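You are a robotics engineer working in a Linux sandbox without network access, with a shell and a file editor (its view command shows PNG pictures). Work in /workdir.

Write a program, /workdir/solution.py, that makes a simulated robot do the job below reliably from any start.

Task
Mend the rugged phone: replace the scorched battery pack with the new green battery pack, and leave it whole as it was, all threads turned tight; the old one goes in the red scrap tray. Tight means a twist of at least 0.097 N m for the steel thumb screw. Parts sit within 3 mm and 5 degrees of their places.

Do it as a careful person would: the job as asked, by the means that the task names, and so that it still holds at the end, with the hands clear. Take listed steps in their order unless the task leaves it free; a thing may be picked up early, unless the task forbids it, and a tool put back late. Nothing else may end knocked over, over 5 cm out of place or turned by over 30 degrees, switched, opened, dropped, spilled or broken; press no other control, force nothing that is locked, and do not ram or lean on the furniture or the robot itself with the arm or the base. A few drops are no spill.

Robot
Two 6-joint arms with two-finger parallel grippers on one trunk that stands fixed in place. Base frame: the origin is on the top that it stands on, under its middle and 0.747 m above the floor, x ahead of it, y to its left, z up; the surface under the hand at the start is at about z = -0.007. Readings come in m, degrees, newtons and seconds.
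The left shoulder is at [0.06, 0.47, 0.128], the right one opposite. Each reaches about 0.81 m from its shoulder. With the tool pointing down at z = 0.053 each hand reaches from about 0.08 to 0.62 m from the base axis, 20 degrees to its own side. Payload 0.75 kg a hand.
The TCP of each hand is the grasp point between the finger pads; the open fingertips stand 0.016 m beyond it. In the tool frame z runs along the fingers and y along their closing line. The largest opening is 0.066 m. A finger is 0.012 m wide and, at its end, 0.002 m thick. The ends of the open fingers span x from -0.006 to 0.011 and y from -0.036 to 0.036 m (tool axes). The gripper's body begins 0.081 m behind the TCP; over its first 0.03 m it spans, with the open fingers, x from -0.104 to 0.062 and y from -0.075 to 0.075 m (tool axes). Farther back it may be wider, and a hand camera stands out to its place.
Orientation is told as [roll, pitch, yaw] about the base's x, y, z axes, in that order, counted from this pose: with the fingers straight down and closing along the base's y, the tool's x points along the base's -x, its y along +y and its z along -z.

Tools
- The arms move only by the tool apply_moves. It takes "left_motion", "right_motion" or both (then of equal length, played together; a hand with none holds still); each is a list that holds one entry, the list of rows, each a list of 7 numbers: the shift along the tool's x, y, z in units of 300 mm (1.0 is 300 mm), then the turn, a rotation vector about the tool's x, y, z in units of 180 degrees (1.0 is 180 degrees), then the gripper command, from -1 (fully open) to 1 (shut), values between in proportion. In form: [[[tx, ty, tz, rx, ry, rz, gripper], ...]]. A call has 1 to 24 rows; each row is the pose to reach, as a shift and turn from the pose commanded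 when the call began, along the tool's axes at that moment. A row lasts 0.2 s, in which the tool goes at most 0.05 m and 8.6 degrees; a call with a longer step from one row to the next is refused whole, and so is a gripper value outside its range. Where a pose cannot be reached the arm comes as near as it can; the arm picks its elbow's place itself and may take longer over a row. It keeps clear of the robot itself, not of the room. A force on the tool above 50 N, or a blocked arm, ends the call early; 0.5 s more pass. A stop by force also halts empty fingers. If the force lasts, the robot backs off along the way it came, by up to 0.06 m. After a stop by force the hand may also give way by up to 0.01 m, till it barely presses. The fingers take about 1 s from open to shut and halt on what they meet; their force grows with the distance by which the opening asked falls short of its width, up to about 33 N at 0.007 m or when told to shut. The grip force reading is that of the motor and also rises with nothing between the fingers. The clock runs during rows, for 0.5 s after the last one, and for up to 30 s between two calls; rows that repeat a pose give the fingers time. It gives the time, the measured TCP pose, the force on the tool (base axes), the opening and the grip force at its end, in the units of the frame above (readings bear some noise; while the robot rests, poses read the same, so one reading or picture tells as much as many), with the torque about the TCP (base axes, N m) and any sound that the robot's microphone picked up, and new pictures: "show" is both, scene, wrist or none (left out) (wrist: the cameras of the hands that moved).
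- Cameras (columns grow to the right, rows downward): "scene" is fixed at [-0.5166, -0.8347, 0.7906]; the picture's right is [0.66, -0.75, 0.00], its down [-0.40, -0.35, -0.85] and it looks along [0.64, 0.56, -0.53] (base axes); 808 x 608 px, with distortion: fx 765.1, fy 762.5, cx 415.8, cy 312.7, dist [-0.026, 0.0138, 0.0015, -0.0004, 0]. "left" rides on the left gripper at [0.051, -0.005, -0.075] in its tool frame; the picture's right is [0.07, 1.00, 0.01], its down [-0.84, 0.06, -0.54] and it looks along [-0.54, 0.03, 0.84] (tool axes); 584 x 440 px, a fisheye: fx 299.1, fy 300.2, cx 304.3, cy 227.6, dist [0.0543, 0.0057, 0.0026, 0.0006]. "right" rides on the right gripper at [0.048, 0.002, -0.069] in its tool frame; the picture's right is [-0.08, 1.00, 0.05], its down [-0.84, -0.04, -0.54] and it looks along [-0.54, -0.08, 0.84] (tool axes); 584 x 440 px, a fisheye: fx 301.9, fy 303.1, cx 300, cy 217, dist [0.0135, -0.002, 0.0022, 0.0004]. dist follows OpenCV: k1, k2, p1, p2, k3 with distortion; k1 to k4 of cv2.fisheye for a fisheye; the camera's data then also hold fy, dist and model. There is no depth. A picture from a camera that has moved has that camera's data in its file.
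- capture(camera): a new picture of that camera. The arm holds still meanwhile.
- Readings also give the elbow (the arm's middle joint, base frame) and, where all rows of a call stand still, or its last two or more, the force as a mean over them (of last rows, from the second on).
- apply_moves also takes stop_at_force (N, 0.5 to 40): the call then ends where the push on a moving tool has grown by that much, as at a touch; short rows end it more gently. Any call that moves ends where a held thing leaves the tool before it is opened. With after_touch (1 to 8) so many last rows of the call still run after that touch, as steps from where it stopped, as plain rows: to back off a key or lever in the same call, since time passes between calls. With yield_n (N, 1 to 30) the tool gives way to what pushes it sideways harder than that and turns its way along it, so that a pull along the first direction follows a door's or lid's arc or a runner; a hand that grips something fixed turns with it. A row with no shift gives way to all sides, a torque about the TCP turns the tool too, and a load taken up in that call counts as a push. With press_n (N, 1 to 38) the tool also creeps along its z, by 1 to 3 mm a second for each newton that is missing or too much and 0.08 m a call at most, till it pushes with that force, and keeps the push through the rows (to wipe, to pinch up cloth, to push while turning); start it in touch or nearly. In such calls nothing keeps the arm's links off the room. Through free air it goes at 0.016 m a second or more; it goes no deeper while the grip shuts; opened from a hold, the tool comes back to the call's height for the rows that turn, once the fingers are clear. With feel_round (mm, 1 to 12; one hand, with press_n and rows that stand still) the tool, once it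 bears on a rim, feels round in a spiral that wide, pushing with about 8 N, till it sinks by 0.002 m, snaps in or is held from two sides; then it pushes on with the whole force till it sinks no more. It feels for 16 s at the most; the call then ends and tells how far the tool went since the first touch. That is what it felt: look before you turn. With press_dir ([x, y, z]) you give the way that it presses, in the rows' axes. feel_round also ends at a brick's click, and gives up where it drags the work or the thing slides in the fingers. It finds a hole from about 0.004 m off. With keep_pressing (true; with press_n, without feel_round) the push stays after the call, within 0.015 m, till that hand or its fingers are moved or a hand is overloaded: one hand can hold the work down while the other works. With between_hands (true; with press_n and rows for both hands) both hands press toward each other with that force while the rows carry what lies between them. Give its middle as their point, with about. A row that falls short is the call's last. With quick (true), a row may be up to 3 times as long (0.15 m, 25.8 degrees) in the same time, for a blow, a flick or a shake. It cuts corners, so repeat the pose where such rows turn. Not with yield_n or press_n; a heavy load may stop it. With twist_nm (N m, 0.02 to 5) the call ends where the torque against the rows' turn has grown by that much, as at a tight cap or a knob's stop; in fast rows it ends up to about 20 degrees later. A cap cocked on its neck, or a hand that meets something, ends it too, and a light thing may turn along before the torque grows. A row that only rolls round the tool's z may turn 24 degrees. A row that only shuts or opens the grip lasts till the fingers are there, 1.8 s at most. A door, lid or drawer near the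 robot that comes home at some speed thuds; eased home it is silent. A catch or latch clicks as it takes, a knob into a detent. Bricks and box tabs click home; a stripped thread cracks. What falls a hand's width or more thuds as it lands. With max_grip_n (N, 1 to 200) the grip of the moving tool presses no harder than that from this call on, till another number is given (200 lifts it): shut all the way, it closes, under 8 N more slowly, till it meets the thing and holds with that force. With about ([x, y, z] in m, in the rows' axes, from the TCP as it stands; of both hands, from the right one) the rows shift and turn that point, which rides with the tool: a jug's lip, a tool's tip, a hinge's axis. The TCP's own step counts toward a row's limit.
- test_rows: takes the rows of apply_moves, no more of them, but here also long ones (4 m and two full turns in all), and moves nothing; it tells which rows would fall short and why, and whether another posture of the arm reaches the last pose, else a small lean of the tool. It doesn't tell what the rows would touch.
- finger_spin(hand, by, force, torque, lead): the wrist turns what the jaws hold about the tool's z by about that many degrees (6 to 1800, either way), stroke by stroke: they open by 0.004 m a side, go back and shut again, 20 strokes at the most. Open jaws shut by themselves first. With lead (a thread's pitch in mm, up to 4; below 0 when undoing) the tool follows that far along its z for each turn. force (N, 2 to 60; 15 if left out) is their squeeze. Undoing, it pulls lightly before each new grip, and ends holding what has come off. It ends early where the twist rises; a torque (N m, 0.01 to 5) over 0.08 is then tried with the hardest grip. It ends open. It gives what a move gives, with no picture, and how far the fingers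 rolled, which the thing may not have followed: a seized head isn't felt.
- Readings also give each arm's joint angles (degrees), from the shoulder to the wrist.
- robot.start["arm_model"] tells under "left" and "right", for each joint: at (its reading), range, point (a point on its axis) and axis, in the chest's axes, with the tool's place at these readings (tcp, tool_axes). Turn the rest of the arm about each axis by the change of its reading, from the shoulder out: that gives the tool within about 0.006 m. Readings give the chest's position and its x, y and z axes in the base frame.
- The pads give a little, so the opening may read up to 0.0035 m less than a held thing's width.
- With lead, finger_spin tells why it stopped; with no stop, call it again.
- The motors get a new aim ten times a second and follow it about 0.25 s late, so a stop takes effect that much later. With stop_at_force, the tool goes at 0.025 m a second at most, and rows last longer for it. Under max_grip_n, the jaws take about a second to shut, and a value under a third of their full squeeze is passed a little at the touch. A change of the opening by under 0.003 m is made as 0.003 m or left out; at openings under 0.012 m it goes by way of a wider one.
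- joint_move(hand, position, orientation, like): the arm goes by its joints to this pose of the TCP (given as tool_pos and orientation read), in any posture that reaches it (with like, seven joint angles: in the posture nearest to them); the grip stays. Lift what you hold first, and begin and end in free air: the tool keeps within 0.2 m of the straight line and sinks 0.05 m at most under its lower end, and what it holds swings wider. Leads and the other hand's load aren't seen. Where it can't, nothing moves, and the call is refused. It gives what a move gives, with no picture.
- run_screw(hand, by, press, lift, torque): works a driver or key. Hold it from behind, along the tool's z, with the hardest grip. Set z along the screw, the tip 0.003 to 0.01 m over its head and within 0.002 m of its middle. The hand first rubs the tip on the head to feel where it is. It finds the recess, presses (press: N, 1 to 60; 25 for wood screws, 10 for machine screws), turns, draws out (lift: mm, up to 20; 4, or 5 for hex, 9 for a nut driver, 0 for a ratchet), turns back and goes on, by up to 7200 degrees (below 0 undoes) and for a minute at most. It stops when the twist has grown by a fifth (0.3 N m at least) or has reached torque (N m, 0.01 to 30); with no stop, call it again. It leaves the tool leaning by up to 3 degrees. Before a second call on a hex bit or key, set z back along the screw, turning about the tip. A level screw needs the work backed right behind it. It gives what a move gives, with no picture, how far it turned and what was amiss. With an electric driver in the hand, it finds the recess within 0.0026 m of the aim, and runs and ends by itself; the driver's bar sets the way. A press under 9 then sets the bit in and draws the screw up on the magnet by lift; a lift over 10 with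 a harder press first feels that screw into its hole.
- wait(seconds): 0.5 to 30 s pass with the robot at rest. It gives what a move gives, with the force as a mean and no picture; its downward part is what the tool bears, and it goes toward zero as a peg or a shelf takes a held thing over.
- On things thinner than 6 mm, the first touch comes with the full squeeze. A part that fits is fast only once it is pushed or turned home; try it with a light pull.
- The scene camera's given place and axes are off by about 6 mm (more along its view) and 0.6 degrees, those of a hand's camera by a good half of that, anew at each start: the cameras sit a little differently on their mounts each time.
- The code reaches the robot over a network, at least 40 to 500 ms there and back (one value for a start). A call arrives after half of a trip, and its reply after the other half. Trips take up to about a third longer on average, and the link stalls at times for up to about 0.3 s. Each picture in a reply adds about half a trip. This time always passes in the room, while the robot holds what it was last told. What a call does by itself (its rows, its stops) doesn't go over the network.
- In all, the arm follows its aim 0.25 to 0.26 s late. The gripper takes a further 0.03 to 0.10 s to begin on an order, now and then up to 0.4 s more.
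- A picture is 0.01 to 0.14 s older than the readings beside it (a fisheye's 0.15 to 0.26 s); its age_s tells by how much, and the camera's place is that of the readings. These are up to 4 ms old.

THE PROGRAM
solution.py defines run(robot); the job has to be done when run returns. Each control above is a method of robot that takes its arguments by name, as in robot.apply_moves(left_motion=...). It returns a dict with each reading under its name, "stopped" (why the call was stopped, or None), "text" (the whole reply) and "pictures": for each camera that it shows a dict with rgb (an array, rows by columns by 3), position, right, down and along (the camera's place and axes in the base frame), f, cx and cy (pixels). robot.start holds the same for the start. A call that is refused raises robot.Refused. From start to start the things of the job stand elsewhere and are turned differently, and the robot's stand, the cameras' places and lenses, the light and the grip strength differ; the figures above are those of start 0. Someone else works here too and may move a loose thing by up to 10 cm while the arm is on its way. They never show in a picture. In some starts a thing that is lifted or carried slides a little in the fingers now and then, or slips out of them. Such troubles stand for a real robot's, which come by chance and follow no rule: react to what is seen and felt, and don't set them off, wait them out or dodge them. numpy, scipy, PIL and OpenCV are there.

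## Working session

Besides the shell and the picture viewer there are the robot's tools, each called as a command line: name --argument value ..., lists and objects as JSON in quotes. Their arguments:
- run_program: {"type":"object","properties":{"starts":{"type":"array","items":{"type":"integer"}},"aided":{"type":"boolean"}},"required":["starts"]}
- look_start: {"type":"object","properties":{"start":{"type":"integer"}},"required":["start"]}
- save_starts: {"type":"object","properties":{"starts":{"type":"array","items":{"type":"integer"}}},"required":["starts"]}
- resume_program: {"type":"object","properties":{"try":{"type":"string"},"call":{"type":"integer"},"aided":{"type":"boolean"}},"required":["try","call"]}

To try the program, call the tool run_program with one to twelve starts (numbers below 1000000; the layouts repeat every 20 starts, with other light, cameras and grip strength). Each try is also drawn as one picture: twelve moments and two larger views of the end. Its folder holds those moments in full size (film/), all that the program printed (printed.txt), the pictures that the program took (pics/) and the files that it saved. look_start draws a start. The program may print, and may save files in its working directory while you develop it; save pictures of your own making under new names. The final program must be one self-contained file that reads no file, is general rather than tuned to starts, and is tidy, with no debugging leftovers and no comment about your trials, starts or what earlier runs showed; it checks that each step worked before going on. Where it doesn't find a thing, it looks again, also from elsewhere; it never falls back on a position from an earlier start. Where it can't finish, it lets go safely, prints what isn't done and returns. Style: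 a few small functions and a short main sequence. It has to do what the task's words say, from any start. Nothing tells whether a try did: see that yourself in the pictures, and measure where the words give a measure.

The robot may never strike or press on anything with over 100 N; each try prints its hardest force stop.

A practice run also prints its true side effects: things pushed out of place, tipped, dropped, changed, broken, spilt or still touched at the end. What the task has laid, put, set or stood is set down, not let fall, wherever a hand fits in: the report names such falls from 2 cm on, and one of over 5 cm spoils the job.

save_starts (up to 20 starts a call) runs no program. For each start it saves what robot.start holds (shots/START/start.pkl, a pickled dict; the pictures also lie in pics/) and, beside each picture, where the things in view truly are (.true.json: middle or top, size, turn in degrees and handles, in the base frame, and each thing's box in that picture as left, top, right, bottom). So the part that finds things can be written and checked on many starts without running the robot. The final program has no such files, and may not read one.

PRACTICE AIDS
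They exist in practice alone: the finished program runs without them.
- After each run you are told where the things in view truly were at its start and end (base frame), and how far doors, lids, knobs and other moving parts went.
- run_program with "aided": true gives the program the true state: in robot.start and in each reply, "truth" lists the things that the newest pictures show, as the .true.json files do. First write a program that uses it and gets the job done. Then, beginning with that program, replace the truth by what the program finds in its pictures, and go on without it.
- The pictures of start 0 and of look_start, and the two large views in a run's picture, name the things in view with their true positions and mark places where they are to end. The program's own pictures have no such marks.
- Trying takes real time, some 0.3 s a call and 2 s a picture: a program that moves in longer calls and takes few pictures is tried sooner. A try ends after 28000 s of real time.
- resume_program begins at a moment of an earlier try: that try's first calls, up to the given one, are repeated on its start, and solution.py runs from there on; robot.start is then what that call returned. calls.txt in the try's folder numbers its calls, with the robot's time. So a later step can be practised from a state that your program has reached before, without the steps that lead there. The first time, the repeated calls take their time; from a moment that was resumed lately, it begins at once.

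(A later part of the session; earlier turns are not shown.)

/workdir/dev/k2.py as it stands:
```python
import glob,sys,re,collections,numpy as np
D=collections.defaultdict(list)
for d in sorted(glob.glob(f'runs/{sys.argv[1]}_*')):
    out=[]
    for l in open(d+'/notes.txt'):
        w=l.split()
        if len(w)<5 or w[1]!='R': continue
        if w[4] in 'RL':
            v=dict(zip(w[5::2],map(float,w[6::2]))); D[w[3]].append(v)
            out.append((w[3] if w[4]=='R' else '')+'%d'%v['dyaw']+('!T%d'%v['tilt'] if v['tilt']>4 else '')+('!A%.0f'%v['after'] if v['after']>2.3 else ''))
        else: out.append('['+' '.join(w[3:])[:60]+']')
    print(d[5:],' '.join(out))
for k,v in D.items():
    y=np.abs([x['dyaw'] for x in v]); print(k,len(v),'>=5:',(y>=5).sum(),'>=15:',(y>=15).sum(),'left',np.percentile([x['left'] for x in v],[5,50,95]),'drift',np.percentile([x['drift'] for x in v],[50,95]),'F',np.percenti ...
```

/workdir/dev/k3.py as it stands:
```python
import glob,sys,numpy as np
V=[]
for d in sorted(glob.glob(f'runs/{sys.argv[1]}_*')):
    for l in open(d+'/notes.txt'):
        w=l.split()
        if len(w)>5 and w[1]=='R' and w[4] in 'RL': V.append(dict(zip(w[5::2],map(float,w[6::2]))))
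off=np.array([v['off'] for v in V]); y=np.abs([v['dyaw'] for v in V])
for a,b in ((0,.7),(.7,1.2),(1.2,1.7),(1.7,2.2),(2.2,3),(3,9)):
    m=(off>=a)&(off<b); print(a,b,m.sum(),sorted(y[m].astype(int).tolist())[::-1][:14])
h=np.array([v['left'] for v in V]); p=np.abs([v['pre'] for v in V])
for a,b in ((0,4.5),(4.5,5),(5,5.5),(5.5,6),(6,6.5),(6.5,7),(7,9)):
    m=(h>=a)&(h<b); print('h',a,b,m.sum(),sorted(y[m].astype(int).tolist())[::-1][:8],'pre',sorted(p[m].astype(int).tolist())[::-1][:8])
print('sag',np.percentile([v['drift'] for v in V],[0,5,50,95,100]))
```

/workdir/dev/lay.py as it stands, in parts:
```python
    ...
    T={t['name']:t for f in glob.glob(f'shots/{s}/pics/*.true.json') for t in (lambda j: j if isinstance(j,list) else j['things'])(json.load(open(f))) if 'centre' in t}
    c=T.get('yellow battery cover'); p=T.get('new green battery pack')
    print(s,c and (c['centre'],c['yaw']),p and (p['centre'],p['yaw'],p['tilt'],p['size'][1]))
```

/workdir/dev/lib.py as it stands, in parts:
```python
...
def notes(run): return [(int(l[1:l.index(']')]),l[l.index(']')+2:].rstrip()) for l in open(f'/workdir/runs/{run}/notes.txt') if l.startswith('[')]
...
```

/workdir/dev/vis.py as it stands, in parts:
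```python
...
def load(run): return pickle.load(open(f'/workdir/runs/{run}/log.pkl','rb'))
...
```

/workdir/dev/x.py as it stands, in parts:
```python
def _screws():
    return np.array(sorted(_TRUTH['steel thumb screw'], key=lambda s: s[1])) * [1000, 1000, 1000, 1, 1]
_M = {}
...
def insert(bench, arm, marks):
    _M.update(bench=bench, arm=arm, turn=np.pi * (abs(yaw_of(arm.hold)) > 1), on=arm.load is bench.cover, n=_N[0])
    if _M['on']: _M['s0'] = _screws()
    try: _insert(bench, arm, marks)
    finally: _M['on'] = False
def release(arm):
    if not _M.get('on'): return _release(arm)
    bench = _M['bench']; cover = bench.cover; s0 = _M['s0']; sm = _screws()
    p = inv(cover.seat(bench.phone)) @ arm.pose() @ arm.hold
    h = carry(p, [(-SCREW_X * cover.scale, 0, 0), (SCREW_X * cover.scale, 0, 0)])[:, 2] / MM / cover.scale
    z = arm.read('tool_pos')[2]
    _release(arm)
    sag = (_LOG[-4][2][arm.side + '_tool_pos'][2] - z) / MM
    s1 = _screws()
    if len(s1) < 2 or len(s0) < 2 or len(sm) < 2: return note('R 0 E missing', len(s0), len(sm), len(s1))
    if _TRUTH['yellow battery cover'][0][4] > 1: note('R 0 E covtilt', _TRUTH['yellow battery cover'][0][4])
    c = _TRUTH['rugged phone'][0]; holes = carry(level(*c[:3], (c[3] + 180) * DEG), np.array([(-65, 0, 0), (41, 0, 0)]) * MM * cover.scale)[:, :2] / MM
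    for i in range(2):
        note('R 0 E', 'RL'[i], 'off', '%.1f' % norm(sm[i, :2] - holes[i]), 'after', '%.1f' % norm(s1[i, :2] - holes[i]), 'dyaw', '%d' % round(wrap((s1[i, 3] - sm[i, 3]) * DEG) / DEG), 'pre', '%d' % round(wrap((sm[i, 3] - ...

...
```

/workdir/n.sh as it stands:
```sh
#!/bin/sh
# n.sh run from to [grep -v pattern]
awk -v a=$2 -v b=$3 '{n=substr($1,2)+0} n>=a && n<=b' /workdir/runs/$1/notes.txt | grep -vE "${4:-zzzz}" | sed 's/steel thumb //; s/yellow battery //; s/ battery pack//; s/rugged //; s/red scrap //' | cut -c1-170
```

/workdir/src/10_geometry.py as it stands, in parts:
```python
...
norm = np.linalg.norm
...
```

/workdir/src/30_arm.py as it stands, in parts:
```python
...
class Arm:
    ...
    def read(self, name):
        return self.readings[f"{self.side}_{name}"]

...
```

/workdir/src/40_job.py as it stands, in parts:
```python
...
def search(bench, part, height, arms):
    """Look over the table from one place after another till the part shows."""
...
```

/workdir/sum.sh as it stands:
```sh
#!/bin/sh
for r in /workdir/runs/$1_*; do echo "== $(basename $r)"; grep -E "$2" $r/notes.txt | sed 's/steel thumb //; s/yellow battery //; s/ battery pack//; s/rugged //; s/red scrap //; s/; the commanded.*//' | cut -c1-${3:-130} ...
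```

```bash
cd /workdir && python dev/k2.py 042; python dev/k3.py 042; for r in runs/042_*; do echo "$r: $(grep -E ' rim ' $r/notes.txt | awk '{printf "%.1f ", $3}')"; done
```

```text
042_start10 E0!T90!A201 0!T180!A147
042_start200 E-1 0 E0 -1 E0 0 E0 0 E0 0 E0 0 E1 0 E0 0 E0 0 E0 0 E0 0 E-1 11 E0 0 E0 0
042_start206 E0 0 E-1 -1 E0 0 E0 0 E0 1 E3 -13 E1 7 E0 0 E-7 4 [E covtilt 8] E0!T7!A3 0!T8!A3 [E unseated] E0 5 E4 1 E-7 7 E-4 5
042_start209 E0 0 E0 0 E0 0 E1 0 E0 0 E-42!T14!A3 1 E0 0 E1 1 E0 0 E0 0 E0 0 E3 0 E-1 0 E0 0
042_start215 E0 0 E0 0 E0 0 E0 1 E2 0 E-28 -1 E2 1 E0 0 E0 0 E1 0 E4 0 [E covtilt 8] E0!T8 0!T8 [E unseated] E0 1 E11 -10
042_start3 E0 2!T15!A4 E-3 -1 E-3 0 E-1 0 E0 0 E0 0 E0 0 E0 -1 E2 0 E0 0 E0 0 E4 0 E1 0 E0 -1
042_start8 E0 0 E0 0 E0 0 E0 0 E0 0 E-1 4 E1 3 E0 -1 E0 -2 E0 0 E0 0 E-1 1 E2 0 E2 -4
042_start9 E0 0 E0 0 E0!T180!A64 0
E 176 >=5: 12 >=15: 2 left [2.9   6.4   7.625] drift [0.  0.7] F [ 19. 137.]
0 0.7 47 [10, 3, 2, 1, 1, 1, 1, 1, 0, 0, 0, 0, 0, 0]
0.7 1.2 68 [42, 11, 7, 5, 4, 4, 4, 3, 2, 2, 1, 1, 1, 1]
1.2 1.7 26 [4, 2, 2, 2, 1, 1, 1, 1, 1, 1, 0, 0, 0, 0]
1.7 2.2 21 [28, 11, 7, 7, 7, 5, 4, 4, 3, 2, 1, 1, 1, 1]
2.2 3 8 [13, 4, 3, 1, 0, 0, 0, 0]
3 9 3 [3, 1, 0]
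h 0 4.5 35 [2, 1, 1, 0, 0, 0, 0, 0] pre [109, 45, 29, 28, 24, 20, 18, 14]
h 4.5 5 10 [0, 0, 0, 0, 0, 0, 0, 0] pre [48, 25, 7, 2, 1, 1, 1, 1]
h 5 5.5 14 [1, 0, 0, 0, 0, 0, 0, 0] pre [31, 7, 6, 4, 3, 3, 1, 1]
h 5.5 6 10 [5, 4, 3, 0, 0, 0, 0, 0] pre [32, 2, 1, 1, 0, 0, 0, 0]
h 6 6.5 25 [13, 7, 2, 1, 1, 1, 1, 1] pre [36, 3, 3, 2, 2, 1, 1, 1]
h 6.5 7 28 [28, 7, 7, 5, 4, 4, 4, 3] pre [110, 22, 2, 1, 1, 1, 1, 1]
h 7 9 54 [42, 11, 11, 10, 7, 4, 4, 4] pre [64, 17, 1, 1, 1, 1, 1, 1]
sag [-1.8 -1.1  0.   0.7  1.6]
runs/042_start10: 0.9 7.2 
runs/042_start200: 0.6 9.2 8.6 7.8 7.0 7.0 7.3 8.7 4.9 5.3 7.4 8.3 5.2 6.3 8.2 5.2 8.1 8.1 5.2 8.2 8.2 7.4 6.0 8.2 6.8 
runs/042_start206: -0.1 7.0 7.5 8.0 8.1 8.1 2.1 7.2 6.2 7.0 7.0 8.1 8.2 8.2 8.2 7.6 9.1 8.2 6.9 7.9 6.3 6.6 7.7 8.1 7.2 
runs/042_start209: -0.1 5.5 6.7 6.5 8.5 7.0 5.8 6.9 8.7 5.9 7.8 4.4 6.9 3.0 6.6 4.8 8.7 3.9 
runs/042_start215: -0.4 7.5 5.2 5.0 8.3 7.5 8.2 8.6 4.7 8.1 7.5 7.8 5.3 8.4 4.7 6.9 8.0 8.0 8.2 8.3 5.1 9.1 7.1 
runs/042_start3: -0.1 6.5 5.5 7.1 7.4 6.3 6.9 5.5 6.1 6.6 2.6 6.2 7.8 7.2 8.4 7.2 
runs/042_start8: -0.1 4.9 3.6 6.4 4.1 8.8 9.2 7.6 7.0 7.8 7.4 6.9 7.8 8.6 8.7 8.5 3.8 7.0 8.5 9.2 12.1 10.8 7.1 8.5 6.7 
runs/042_start9: -0.0 8.2 4.1 2.9 8.2 6.9 
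```

```bash
cd /workdir && grep -nE " rim | R 0 " runs/042_start9/notes.txt; ./n.sh 042_start9 $(grep -E " rim " runs/042_start9/notes.txt | tail -2 | head -1 | sed 's/\[\([0-9]*\)\].*/\1/' | awk '{print $1-14}') 9999 'see |hold' | head -70
```

```text
188:[482] rim -0.01743
229:[533] rim 8.188
261:[560] rim 4.138
264:[565] R 0 E R off 0.7 after 0.7 dyaw 0 pre -20 tilt 0 left 3.0 drift -0.4 F 45
265:[565] R 0 E L off 0.7 after 0.7 dyaw 0 pre 0 tilt 0 left 4.0 drift -0.4 F 45
329:[654] rim 2.857
331:[659] R 0 E R off 0.8 after 0.8 dyaw 0 pre 24 tilt 0 left 2.7 drift -0.7 F 18
332:[659] R 0 E L off 0.7 after 0.7 dyaw 0 pre -18 tilt 0 left 2.8 drift -0.7 F 18
391:[735] rim 8.217
417:[755] rim 6.865
420:[760] R 0 E R off 63.7 after 63.6 dyaw 0 pre 110 tilt 180 left 6.7 drift 1.4 F 39
421:[760] R 0 E L off 0.7 after 0.7 dyaw 0 pre 25 tilt 0 left 4.5 drift 1.4 F 39
[721]    TRUE picked new green [(0.358, 0.059, 0.019, -83.0, 0)]
[721]    TRUE picked cover [(0.358, 0.06, 0.033, -83.0, 0)]
[721]    TRUE picked screw [(0.352, 0.11, 0.036, -106.0, 0), (0.363, 0.011, 0.036, -48.0, 0)]
[723] aim <-2.0 0.5 17.8|-1.2 0.6 0.5> 0.9369
[727] aim <0.4 0.6 12.8|0.5 -0.5 -0.0> 0.9251
[731] aim <0.4 -0.5 13.1|0.5 -0.4 -0.0> 0.9319
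[732]   lower <0.2 0.4 1.2|-0.4 0.1 0.5> [-2.2, 3.4, 1.6]
[733]   lower <0.4 0.6 1.0|-0.3 -0.0 0.4> [0.3, -0.6, 1.8]
[734]   lower <0.7 0.9 0.7|-0.2 -0.1 0.2> [-0.5, 1.3, 4.8]
[735] aim <-0.5 -1.2 7.4|0.7 -0.1 0.2> 0.8894
[735]    TRUE lowered new green [(0.358, 0.059, 0.019, -84.0, 0)]
[735]    TRUE lowered cover [(0.36, 0.06, 0.03, -83.0, 1)]
[735]    TRUE lowered screw [(0.354, 0.11, 0.032, -106.0, 1), (0.366, 0.011, 0.033, -48.0, 1)]
[735] rim 8.217
[739] lift 0.008895 [-0.14  0.33]
[741] aim <-0.3 -2.4 17.4|0.8 -0.2 -0.0> 0.9657
[745] aim <-0.3 1.9 12.7|-0.5 0.6 0.1> 0.9099
[749] aim <1.2 1.9 11.0|-0.1 -0.4 -0.1> 0.8759
[752] aim <0.4 -0.4 12.8|-0.2 0.0 -0.0> 0.8937
[753]   lower <1.4 0.3 3.6|0.0 -0.4 -0.0> [0.5, -0.3, 2.2]
[754]   lower <-0.3 -0.4 -1.0|-0.2 -0.0 0.1> [-0.7, 0.2, 0.7]
[755] aim <0.2 0.0 5.3|1.1 1.2 0.0> 0.8166
[755]    TRUE lowered new green [(0.359, 0.06, 0.019, -83.0, 0)]
[755]    TRUE lowered cover [(0.359, 0.06, 0.028, -83.0, 2)]
[755]    TRUE lowered screw [(0.353, 0.109, 0.03, -81.0, 0), (0.36, 0.074, 0.045, 62.0, 178)]
[755] rim 6.865
[760]    TRUE released cover [(0.359, 0.06, 0.023, -83.0, 0)]
[760]    TRUE released screw [(0.353, 0.109, 0.03, -81.0, 0), (0.361, 0.074, 0.04, 62.0, 180)]
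[760] R 0 E R off 63.7 after 63.6 dyaw 0 pre 110 tilt 180 left 6.7 drift 1.4 F 39
[760] R 0 E L off 0.7 after 0.7 dyaw 0 pre 25 tilt 0 left 4.5 drift 1.4 F 39
[765] phone <359.0 64.2 16.3|-0.4 0.2 97.2> 0.9741
[765] seated? <-0.7 -0.3 -0.4|0.3 -0.5 -0.0>
```

```bash
cd /workdir && grep -E "TROUBLE" runs/0{18,22,28,31,32,33,34,35,36,37,38,39,42}_*/notes.txt 2>/dev/null | sed 's/.*TROUBLE//' | cut -c1-60 | sort | uniq -c | sort -rn | head -20; grep -lE "cover slipped" runs/0*/notes.txt | tr '\n' ' '; ls -d runs/0{18,22,28,31,32,33,34,35,36,37,38,39,42}_* | sed 's/runs.//' | tr '\n' ' '
```

```text
     15  a screw does not sit in its hole
      8  the scrap tray has moved
      6  the fingers did not get hold of the screw
      5  the scorched pack cannot be made out
      4  the phone still hung on the cover
      3  the fingers did not get round the screw
      3  stopped in row 5 (left hand): the held thing left the tool;
      2  the new pack does not go into its seat
      2  stopped in row 8 (left hand): the held thing left the tool;
      2  stopped in row 6 (left hand): the held thing left the tool;
      2  stopped in row 5 (right hand): the held thing left the tool
      2  something lies under the scorched pack
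      1  the scorched pack has moved
      1  the new pack has moved
      1  the new pack does not sit right
      1  the fingers did not get round the new pack
      1  the fingers did not get round the cover
      1  the cover does not sit right
      1  the cover does not go into its seat
      1  stopped in row 9 (right hand): the held thing left the tool
018_start0 018_start13 018_start2 018_start3 018_start8 018_start9 022_start10 022_start11 022_start4 022_start5 022_start6 022_start7 022_start8 022_start9 028_start1 028_start10 028_start12 028_start14 028_start15 028_start16 028_start17 028_start18 028_start19 028_start4 031_start200 031_start203 031_start204 031_start206 031_start208 031_start209 031_start213 031_start215 031_start216 031_start219 032_start206 033_start206 034_start206 035_start206 036_start206 037_start206 038_start10 038_start16 038_start200 038_start206 038_start209 038_start3 038_start6 038_start9 039_start10 039_start16 039_start200 039_start206 039_start209 039_start3 039_start6 039_start9 042_start10 042_start200 042_start206 042_start209 042_start215 042_start3 042_start8 042_start9 
```

```bash
cd /workdir && grep -nE "TROUBLE|=== next" runs/042_start10/notes.txt | head; ls runs/042_start10; grep -E "TRUE" runs/042_start10/notes.txt | sed 's/steel thumb //; s/yellow battery //; s/ battery pack//; s/rugged //; s/red scrap //' | cut -c1-150 | head -40
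```

```text
99:[305] TROUBLE stopped in row 11 (right hand): the held thing left the tool; the commanded pose is now the measured one
bare285.png
calls.txt
film
film.png
log.pkl
notes.txt
pics
printed.txt
solution.py
views.pkl
[155]    TRUE left screw new green [(0.156, 0.209, -0.003, 137.0, 0)]
[155]    TRUE left screw cover [(0.242, -0.018, 0.02, -97.0, 0)]
[155]    TRUE left screw screw [(0.248, 0.038, 0.025, 132.0, 0), (0.235, -0.075, 0.028, 151.0, 0)]
[155]    TRUE left screw tray [(0.182, -0.237, 0.005, -98.0, 0)]
[155]    TRUE left screw phone [(0.243, -0.006, 0.007, -96.0, 0)]
[276]    TRUE left screw cover [(0.241, -0.019, 0.02, -97.0, 0)]
[276]    TRUE left screw screw [(0.248, 0.038, 0.028, 15.0, 0), (0.235, -0.075, 0.028, 152.0, 0)]
[303]    TRUE picked cover [(0.242, -0.019, 0.033, -97.0, 0)]
[303]    TRUE picked screw [(0.25, 0.039, 0.035, 15.0, 0), (0.237, -0.075, 0.036, 153.0, 0)]
[306]    TRUE trouble cover [(0.109, -0.112, -0.003, -93.0, 0)]
[306]    TRUE trouble screw [(0.154, -0.074, 0.005, -89.0, 180), (0.084, -0.209, 0.0, -73.0, 90)]
[306]    TRUE trouble scorched [(0.242, -0.019, 0.017, -97.0, 0)]
[336]    TRUE picked phone [(0.243, -0.006, 0.007, -97.0, 0)]
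[336]    TRUE picked scorched [(0.242, -0.02, 0.027, -97.0, 0)]
[352]    TRUE released tray [(0.182, -0.236, 0.005, -98.0, 0)]
[352]    TRUE released scorched [(0.183, -0.235, 0.001, -99.0, 0)]
[384]    TRUE picked new green [(0.156, 0.208, 0.008, 137.0, 0)]
[400]    TRUE lowered new green [(0.242, -0.019, 0.018, -97.0, 0)]
[405]    TRUE released new green [(0.242, -0.02, 0.017, -97.0, 0)]
[441]    TRUE picked cover [(0.11, -0.112, 0.008, -92.0, 0)]
[456]    TRUE lowered cover [(0.242, -0.02, 0.028, -97.0, 1)]
[461]    TRUE released cover [(0.242, -0.019, 0.02, -97.0, 0)]
```

```bash
cd /workdir && cat > dev/slips.py <<'E'
import glob,re,pickle,numpy as np
seen=set()
for d in sorted(glob.glob('runs/0*')):
    try: L=open(d+'/notes.txt').read().split('\n')
    except: continue
    last=None
    for i,l in enumerate(L):
        m=re.match(r'\[\d+\] see (cover|new|scorched)',l)
        if m: last=m.group(1)
        if 'TROUBLE' in l and 'held thing' in l:
            n=int(l[1:l.index(']')])
            nxt=[x for x in L[i+1:i+8] if 'TRUE trouble' in x and 'screw' in x]
            try:
                st,log=pickle.load(open(d+'/log.pkl','rb'))
                side='left' if 'left hand' in l else 'right'
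                e=log[n-1]; rows=np.array(e[1][side+'_motion'][0]); 
                v=np.linalg.norm(rows[1,:3]-rows[0,:3])*300
                info='rows %d step %.0f z %.3f'%(len(rows),v,e[2][side+'_tool_pos'][2])
            except Exception as ex: info=''
            print(d[5:],n,last,re.search(r'row \d+',l).group(0),info,nxt[0][-80:] if nxt and last=='cover' else '')
E
python dev/slips.py
```

```text
016_start1 593 cover row 12  umb screw [(0.208, -0.131, 0.015, 135.0, 21), (0.207, -0.239, 0.015, -17.0, 21)]
016_start2 559 new row 7  
016_start2 682 new row 3  
017_start13 379 cover row 8 rows 11 step 18 z 0.063  thumb screw [(0.388, -0.272, 0.0, 17.0, 90), (-0.044, -0.241, 0.0, -160.0, 90)]
017_start8 339 scorched row 7 rows 7 step 3 z 0.052 
017_start8 404 scorched row 5 rows 5 step 8 z 0.067 
018_start0 291 scorched row 5 rows 5 step 3 z 0.045 
018_start8 514 new row 5 rows 5 step 8 z 0.062 
018_start9 713 cover row 9 rows 9 step 0 z 0.051 el thumb screw [(0.346, 0.112, 0.03, 149.0, 0), (0.364, 0.011, 0.027, 170.0, 0)]
018_start9 834 cover row 3 rows 9 step 0 z 0.048 el thumb screw [(0.353, 0.108, 0.025, -60.0, 0), (0.364, 0.01, 0.027, 165.0, 0)]
022_start10 286 cover row 7 rows 11 step 20 z 0.059  thumb screw [(0.162, 0.007, 0.01, -22.0, 21), (0.144, -0.106, 0.01, 117.0, 21)]
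022_start4 251 cover row 9 rows 9 step 0 z 0.051 el thumb screw [(0.332, -0.101, 0.029, 10.0, 0), (0.33, -0.201, 0.029, 50.0, 0)]
022_start6 553 cover row 2 rows 2 step 0 z 0.053 humb screw [(0.292, 0.045, 0.034, -99.0, 0), (0.295, -0.071, 0.035, -105.0, 10)]
022_start8 689 cover row 5 rows 14 step 0 z 0.045  thumb screw [(0.292, 0.107, 0.025, -69.0, 0), (0.303, 0.006, 0.026, -163.0, 0)]
022_start8 714 cover row 5 rows 14 step 0 z 0.045  thumb screw [(0.292, 0.107, 0.025, -89.0, 0), (0.303, 0.005, 0.026, -163.0, 0)]
022_start8 732 cover row 7 rows 14 step 0 z 0.044 
028_start12 698 cover row 8 rows 14 step 0 z 0.046 thumb screw [(0.331, 0.117, 0.024, -129.0, 0), (0.324, 0.007, 0.024, -121.0, 0)]
028_start14 285 cover row 3 rows 3 step 7 z 0.062  thumb screw [(0.339, 0.017, 0.028, 153.0, 0), (0.335, -0.084, 0.028, 156.0, 0)]
028_start15 496 cover row 5 rows 14 step 0 z 0.047 l thumb screw [(0.367, 0.096, 0.028, 40.0, 0), (0.357, -0.003, 0.028, -56.0, 0)]
028_start15 1082 cover row 12 rows 14 step 0 z 0.048  thumb screw [(0.367, 0.096, 0.025, -142.0, 0), (0.358, -0.003, 0.025, 12.0, 0)]
031_start208 306 cover row 6 rows 11 step 18 z 0.062  thumb screw [(0.222, 0.13, 0.015, 114.0, 27), (0.241, 0.031, 0.015, -92.0, 27)]
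031_start219 650 cover row 8 rows 14 step 0 z 0.047 l thumb screw [(0.255, 0.066, 0.022, 167.0, 0), (0.26, -0.047, 0.025, 112.0, 0)]
031_start219 671 cover row 6 rows 14 step 0 z 0.047 l thumb screw [(0.255, 0.066, 0.022, 158.0, 0), (0.26, -0.047, 0.025, 112.0, 0)]
042_start10 305 cover row 11 rows 11 step 20 z 0.060 humb screw [(0.154, -0.074, 0.005, -89.0, 180), (0.084, -0.209, 0.0, -73.0, 90)]
```

```bash
cd /workdir && cat > dev/k4.py <<'E'
import glob,sys,re,numpy as np
def P(l): return np.array(list(map(float,re.search(r'<(.*?)>',l).group(1).replace('|',' ').split())))
for d in sorted(glob.glob(f'runs/{sys.argv[1]}_*')):
    L=[l for l in open(d+'/notes.txt') if re.match(r'\[\d+\] +(aim|lower|rim|cal) ',l)]
    sc=[float(l.split('>')[1].split()[0]) for l in L if ' cal ' in l][-1]
    print(d,sc)
    k=0
    for i,l in enumerate(L):
        if ' rim ' in l:
            k+=1
            if k==1: continue
            j=i-2; low=[]
            while 'lower' in L[j]: low.insert(0,L[j]); j-=1
            a0,a1=P(L[j]),P(L[i-1]); rim=float(l.split()[-1])
            if eval(sys.argv[2]): print(' ',l.split()[0],'%.1f %.1f %.1f'%tuple(a0[:3]),'|',' '.join('%.1f/%.0f'%(P(x)[2],eval(x.split('>')[1])[2]) for x in low),'|',*a1,'rim %.1f'%rim)
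E
python dev/k4.py 042 'a1[2]/sc<5.5 or rim>8'
```

```text
runs/042_start10 1.084
runs/042_start200 0.9767
  [457] 0.5 0.1 12.9 | 2.0/2 0.1/1 | -1.3 -1.4 7.4 1.1 -1.8 0.1 rim 9.2
  [472] 0.5 -0.4 11.6 | 2.0/5 1.8/7 1.3/11 | 1.5 0.0 8.2 0.4 0.1 -0.3 rim 8.6
  [823] 0.5 -0.2 11.4 | 1.6/4 1.5/8 | 0.2 0.5 8.1 -0.4 -0.3 -0.2 rim 8.7
  [844] -0.3 0.3 12.2 | 1.7/4 -2.1/2 | 0.2 0.0 4.5 0.4 0.2 -0.4 rim 4.9
  [923] 0.5 -0.5 12.4 | 1.2/2 -2.1/0 | -0.2 0.2 4.7 -0.8 0.2 0.3 rim 5.3
  [1110] 0.1 -0.5 11.6 | 1.4/4 1.4/5 1.2/8 | 1.2 -0.6 8.0 0.1 0.1 -0.1 rim 8.3
  [1124] -0.1 -0.2 13.9 | 1.6/2 0.8/2 -2.0/2 | -0.7 -0.3 4.7 0.4 0.3 -0.3 rim 5.2
  [1295] 0.7 0.5 12.3 | 1.7/2 1.7/4 1.6/10 | 1.1 -1.0 8.0 -0.1 0.1 -0.0 rim 8.2
  [1305] -0.3 -0.5 12.6 | 1.1/2 -1.9/1 | -0.3 0.2 4.8 -0.0 0.5 0.2 rim 5.2
  [1390] 0.3 0.2 12.2 | 1.5/2 1.3/6 1.4/8 | 1.0 -1.2 7.7 0.3 0.0 0.1 rim 8.1
  [1402] -0.2 -0.1 12.5 | 1.4/2 1.3/7 1.5/10 | 1.0 -1.1 7.8 0.3 0.0 -0.1 rim 8.1
  [1413] -0.1 -0.2 11.1 | 1.4/2 -2.5/1 | 0.1 0.5 4.4 0.4 0.7 0.2 rim 5.2
  [1493] 0.1 0.0 11.9 | 1.6/2 1.5/6 1.2/8 | 0.9 -1.3 7.7 0.5 0.1 -0.0 rim 8.2
  [1525] -0.0 -0.7 12.8 | 1.7/2 1.4/3 1.2/8 | 1.2 -0.8 7.9 0.2 -0.0 -0.0 rim 8.2
  [1626] 0.1 -0.3 11.6 | 0.9/2 -1.4/0 | -0.3 -0.6 5.1 0.4 1.0 0.1 rim 6.0
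  [1705] 0.2 -0.4 12.7 | 0.8/1 | -0.4 0.7 7.6 -0.9 0.0 0.0 rim 8.2
runs/042_start206 1.07
  [598] -0.1 -0.1 12.1 | 1.5/3 1.3/5 1.3/5 1.2/10 | 1.0 -0.7 8.5 -0.2 -0.0 -0.4 rim 8.0
  [617] 0.4 -0.0 12.7 | 2.3/2 1.8/3 1.5/6 1.4/8 | 1.3 -0.9 8.5 -0.2 -0.1 -0.3 rim 8.1
  [631] 0.1 0.2 13.9 | 2.0/2 1.5/3 1.3/8 | 0.7 -1.0 8.5 -0.2 0.0 -0.1 rim 8.1
  [663] 0.6 0.0 12.7 | 1.5/2 1.3/4 1.2/5 -4.8/3 | 0.2 -0.2 2.1 -0.3 -0.0 -0.1 rim 2.1
  [1103] 0.0 0.0 11.4 | 3.0/2 1.7/4 1.4/9 | 1.0 -1.1 8.6 -0.2 -0.1 0.1 rim 8.1
  [1117] -0.1 0.2 12.6 | 1.7/3 1.7/4 1.6/7 1.6/9 | 0.2 -0.7 8.7 -0.2 0.0 0.1 rim 8.2
  [1131] 0.1 0.2 12.8 | 1.7/1 1.7/1 1.5/9 | 0.2 -0.3 8.7 -0.2 0.0 0.1 rim 8.2
  [1148] 0.2 -0.5 10.5 | 1.4/5 1.2/7 1.2/9 | 1.0 -1.2 8.6 -0.4 -0.1 -0.1 rim 8.2
  [1246] -0.1 0.4 13.8 | 3.6/2 1.8/6 1.8/8 | 0.9 -0.5 9.1 -0.3 -0.6 0.2 rim 9.1
  [1263] 0.3 -0.3 12.9 | 2.0/2 1.5/3 1.5/5 1.4/11 | 0.7 -0.3 8.6 -0.0 -0.1 0.1 rim 8.2
  [1701] 0.3 0.1 11.6 | 1.3/4 1.1/9 | 0.1 -0.4 8.6 -0.2 0.0 -0.0 rim 8.1
runs/042_start209 0.9446
  [503] -0.2 -0.2 12.6 | 0.8/2 -1.5/0 | -0.3 0.3 5.0 -0.2 0.1 -0.1 rim 5.5
  [754] 0.1 0.2 13.0 | 2.0/2 1.4/9 | -1.2 -0.8 7.9 -0.2 -0.1 0.1 rim 8.5
  [863] -0.3 -0.3 12.1 | 3.1/2 -1.6/2 | -0.1 0.3 4.5 0.3 -1.4 -0.1 rim 5.8
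  [1077] -0.4 0.2 13.1 | 4.4/2 1.9/9 | -0.6 -1.1 8.0 -0.2 0.2 0.1 rim 8.7
  [1090] -0.1 0.3 13.1 | 4.2/-0 2.2/2 -0.9/2 | -1.1 -1.0 4.8 -0.6 0.8 0.1 rim 5.9
  [1276] 0.5 0.1 11.0 | 1.6/2 1.6/1 -2.6/3 | -0.5 -0.2 3.5 0.0 -1.1 -0.1 rim 4.4
  [1439] -0.1 0.1 11.9 | 2.0/4 2.0/6 -3.3/2 | 0.3 -0.3 2.7 -0.3 -0.1 0.2 rim 3.0
  [1597] 0.0 -0.2 12.4 | 1.7/3 -2.0/2 | 0.4 0.3 4.0 0.3 -0.8 -0.1 rim 4.8
  [1712] 1.0 1.7 13.3 | 1.5/4 1.5/5 1.4/7 1.3/9 | -2.7 -2.4 7.7 1.0 0.1 0.1 rim 8.7
  [1743] 0.2 0.1 13.2 | 2.7/3 1.2/3 -2.3/2 | -0.2 -0.7 3.6 0.1 0.0 0.2 rim 3.9
runs/042_start215 0.9421
  [587] 1.0 -0.7 13.1 | 2.0/2 -1.9/1 | 0.8 0.8 4.4 0.8 -0.3 0.0 rim 5.2
  [668] -0.4 0.4 11.9 | 1.2/2 1.2/1 -1.7/2 | -0.1 0.4 4.3 -0.1 -0.5 0.1 rim 5.0
  [767] -0.3 0.8 12.6 | 3.8/3 1.4/2 1.3/6 1.3/7 1.4/10 | -0.0 -1.2 7.5 -0.6 -0.2 -0.2 rim 8.3
  [872] -0.0 0.6 11.5 | 1.1/3 0.8/7 | -1.2 -1.8 7.1 1.3 0.2 0.1 rim 8.2
  [902] -0.3 0.9 11.0 | 4.3/2 1.1/4 0.9/6 0.9/10 | -1.0 -0.6 7.4 -1.0 -0.4 -0.1 rim 8.6
  [917] -0.5 0.2 12.3 | 1.3/1 -1.7/-0 | 0.6 -0.5 3.5 1.5 0.6 0.2 rim 4.7
  [1005] 0.6 -0.8 10.6 | 2.4/2 2.0/5 2.0/7 1.2/11 | -2.2 -0.8 7.5 0.2 -0.1 -0.0 rim 8.1
  [1203] -0.1 -0.1 12.3 | 2.4/1 0.9/2 -1.5/1 | 0.4 0.6 4.9 -0.1 0.1 0.0 rim 5.3
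  [1299] -0.3 0.1 11.9 | 3.2/2 1.9/6 1.7/7 1.4/9 | -2.7 -3.3 7.7 0.2 -0.1 -0.1 rim 8.4
  [1314] 0.2 -0.4 12.0 | 2.9/3 -2.1/2 | 0.2 0.4 4.1 -0.1 -0.5 -0.2 rim 4.7
  [1682] 0.0 -0.6 11.5 | 4.2/3 1.6/6 1.5/9 | -1.8 -2.7 7.6 0.2 -0.1 -0.0 rim 8.2
  [1696] 0.5 -0.2 13.3 | 5.2/2 1.6/5 1.3/6 0.7/6 | -2.4 -0.9 7.2 -0.2 -0.9 0.1 rim 8.3
  [1710] 0.3 0.1 12.3 | 2.8/1 1.4/2 -1.4/1 | -0.0 0.2 4.6 0.2 -0.3 -0.2 rim 5.1
  [1805] -0.1 -0.6 11.9 | 3.7/0 1.9/6 1.9/10 | -1.1 -1.0 8.1 -0.4 0.6 -0.1 rim 9.1
runs/042_start3 0.9793
  [487] -0.4 -0.4 12.2 | 2.0/5 -1.3/2 | -1.0 0.6 5.0 0.3 -2.0 1.7 rim 6.5
  [591] -0.4 -0.1 12.9 | 1.6/2 -1.4/1 | 0.1 1.1 4.9 -0.0 0.8 0.1 rim 5.5
  [1004] 0.2 -0.1 11.5 | 1.1/2 -2.2/3 | -0.0 0.4 4.2 -0.6 1.5 0.0 rim 5.5
  [1251] 0.4 -0.1 11.1 | 1.2/8 1.1/5 0.9/6 -4.6/2 | -0.6 -0.4 2.0 -0.5 -0.7 -0.2 rim 2.6
  [1567] 0.6 -0.3 12.1 | 1.4/3 1.3/6 0.4/8 | 0.5 -0.9 7.3 -0.0 1.4 -0.5 rim 8.4
runs/042_start8 0.9672
  [537] 0.5 0.5 11.6 | -2.6/-0 | -0.2 0.2 4.1 0.1 -0.8 0.1 rim 4.9
  [625] -0.2 -0.3 12.5 | 1.9/2 1.0/3 -3.1/-0 | 0.7 0.9 3.3 0.3 -0.2 0.1 rim 3.6
  [818] -0.2 -0.6 11.1 | 1.2/2 -3.0/-0 | 0.7 0.9 3.5 0.8 -0.3 0.2 rim 4.1
  [914] 0.0 0.2 12.0 | 2.3/1 1.5/7 1.5/9 | -1.0 -1.1 8.3 -0.2 -0.3 0.1 rim 8.8
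  [928] -0.0 -0.3 11.3 | 4.2/2 2.4/6 2.0/5 | -3.3 -1.0 8.5 -0.4 0.2 -0.0 rim 9.2
  [1438] -0.1 -0.0 12.5 | 1.0/2 0.8/3 -0.6/3 | 0.9 1.4 6.3 -1.3 2.4 0.0 rim 8.6
  [1456] -0.1 -0.2 12.4 | 1.0/3 0.9/1 0.7/3 | -0.1 1.5 7.5 -1.5 0.4 0.4 rim 8.7
  [1474] 0.3 -0.1 12.3 | 2.8/2 1.2/3 1.2/4 1.1/7 1.1/11 | -1.4 -0.4 7.8 -0.9 0.1 0.2 rim 8.5
  [1492] 0.3 0.3 11.8 | 2.2/2 1.2/3 -3.4/1 | -0.1 1.0 3.3 -0.8 0.1 -0.1 rim 3.8
  [1661] -0.1 0.4 11.4 | 2.0/3 1.4/5 1.2/6 1.2/10 | -1.4 -0.6 8.0 -0.5 -0.1 0.3 rim 8.5
  [1677] -0.2 0.4 13.3 | 2.7/1 1.4/2 0.9/6 -2.0/0 | -0.1 0.5 7.3 -1.7 1.4 0.1 rim 9.2
  [1718] 0.4 -2.0 12.5 | 6.1/3 3.6/6 2.1/12 | -0.5 -3.0 8.8 1.7 3.4 0.3 rim 12.1
  [1739] 0.3 -0.5 11.9 | 3.6/5 0.3/5 | 0.9 -2.3 7.5 2.6 2.9 0.3 rim 10.8
  [1860] -0.1 -0.6 12.7 | 3.4/1 1.3/3 1.2/7 1.1/10 | -0.7 1.1 7.7 -1.0 0.1 0.3 rim 8.5
runs/042_start9 0.9378
  [533] -0.2 -0.0 11.0 | 2.0/2 1.6/5 1.5/6 1.3/6 0.4/6 | -1.8 -0.6 6.7 0.1 -1.5 0.1 rim 8.2
  [560] -0.6 -0.3 11.9 | 1.4/4 1.4/1 1.4/2 1.0/4 -2.4/2 | -0.2 -0.9 3.3 0.8 -0.5 0.1 rim 4.1
  [654] 0.1 0.2 11.6 | 1.6/4 0.9/5 -3.4/2 | -0.2 -0.1 2.6 0.2 -0.0 -0.2 rim 2.9
  [735] 0.4 -0.5 13.1 | 1.2/2 1.0/2 0.7/5 | -0.5 -1.2 7.4 0.7 -0.1 0.2 rim 8.2
```

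```bash
cd /workdir && grep -c max_grip runs/03[2-9]_start206/solution.py runs/04*_start206/solution.py; for n in 034 036 037; do echo "#### $n"; sed -n '/^_STATE = /,$p' runs/${n}_start206/solution.py | grep -vE "^$" | cut -c1-170 | head -48; done
```

```text
runs/032_start206/solution.py:0
runs/033_start206/solution.py:0
runs/034_start206/solution.py:0
runs/035_start206/solution.py:0
runs/036_start206/solution.py:0
runs/037_start206/solution.py:0
runs/038_start206/solution.py:0
runs/039_start206/solution.py:0
runs/040_start206/solution.py:0
runs/041_start206/solution.py:0
runs/042_start206/solution.py:0
#### 034
_STATE = ''
def _run(robot):
    note(robot.start.get('right_tool_pos'))
    for _ in range(3): note(rel(robot, 'right'))
#### 036
_STATE = '031_start206/state385.pkl'
def _run(robot):
    bench = Bench(robot); bench, _ = resume(robot, bench, [])
    arm = bench.right; arm.opening = 0; robot.last = 'right'
    goal = flat(arm.pose() @ level(0.2*MM, -0.6*MM, -12.1*MM))
    rng = np.random.default_rng(1)
    note('R', rel(robot))
    for k in range(24):
        d = rng.uniform(-1, 1, 2) * MM
        g = goal @ level(*d)
        arm.settle(above(g, 11*MM), tries=3)
        note('R up', inv(goal) @ arm.pose(), rel(robot))
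        arm.nudge(g, 5.3*MM - (arm.pose() - g)[2, 3], touching=True)
        note('R dn', inv(goal) @ arm.pose(), arm.read('contact_force'), rel(robot))
        if any(s[4] > 20 for s in _TRUTH['steel thumb screw']): break
#### 037
_STATE = '031_start206/state331.pkl'
def _screws():
    return np.array(sorted(_TRUTH['steel thumb screw'], key=lambda s: s[1])) * [1000, 1000, 1000, 1, 1]
def _run(robot):
    bench = Bench(robot); bench, _ = resume(robot, bench, [])
    cover = bench.cover
    holes = np.array([(305.2, -66.0), (293.0, 46.0)])
    rng = np.random.default_rng(2)
    locate(bench, cover)
    arm, turn = bring_near(bench, cover, ways(bench, cover, cover.seat(bench.phone)))
    marks = learn_marks(bench, arm, cover.grasp(cover.seat(level(z=12 * MM)), turn))
    def aim():
        view = check_hold(arm)
        phone, share = fit_edges([(view, tone(view.rgb), edges) for tone, edges in marks], bench.phone, spread(3, (0.5, 0.5, 1)), 3 * MM)
        if share > 0.4: bench.phone = phone
        return cover.seat(bench.phone) @ inv(arm.hold)
    for k in range(40):
        try:
            let_go(bench)
            pick(bench, arm, cover, turn)
            go(bench, arm, above(cover.seat(bench.phone), 14 * MM) @ inv(arm.hold))
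            goal = aim() @ level(*rng.uniform(-2.2, 2.2, 2) * MM)
            arm.settle(above(goal, 11 * MM), tries=4)
            rel(robot, arm.side); s0 = _screws(); p0 = arm.pose()
            path = []
            steer = arm.steer
            def spy(*a, **kw):
                steer(*a, **kw); path.append(np.r_[(arm.pose() - p0)[:2, 3], (arm.pose() - goal)[2, 3]] / MM)
            arm.steer = spy
            arm.lower(goal)
            del arm.steer
            text = rel(robot, arm.side); s1 = _screws()
            at = min(path, key=lambda p: abs(p[2] - 4))
            if len(s1) < 2 or len(s0) < 2: note('R missing', text); break
            for i in range(2):
                off = s0[i, :2] + at[:2] - holes[i]
                note('R', k, 'RL'[i], 'off', off.round(1), '%.1f' % norm(off), 'after', (s1[i, :2] - holes[i]).round(), 'z', s1[i, 2], 'dyaw', wrap((s1[i, 3] - s0[i, 3]) 
            if s1[:, 4].max() > 20: break
            release(arm)
            for end in (-1, 1): undo_screw(bench, end, 0)
        except bench.troubles as t:
            note('R trouble', t)
```

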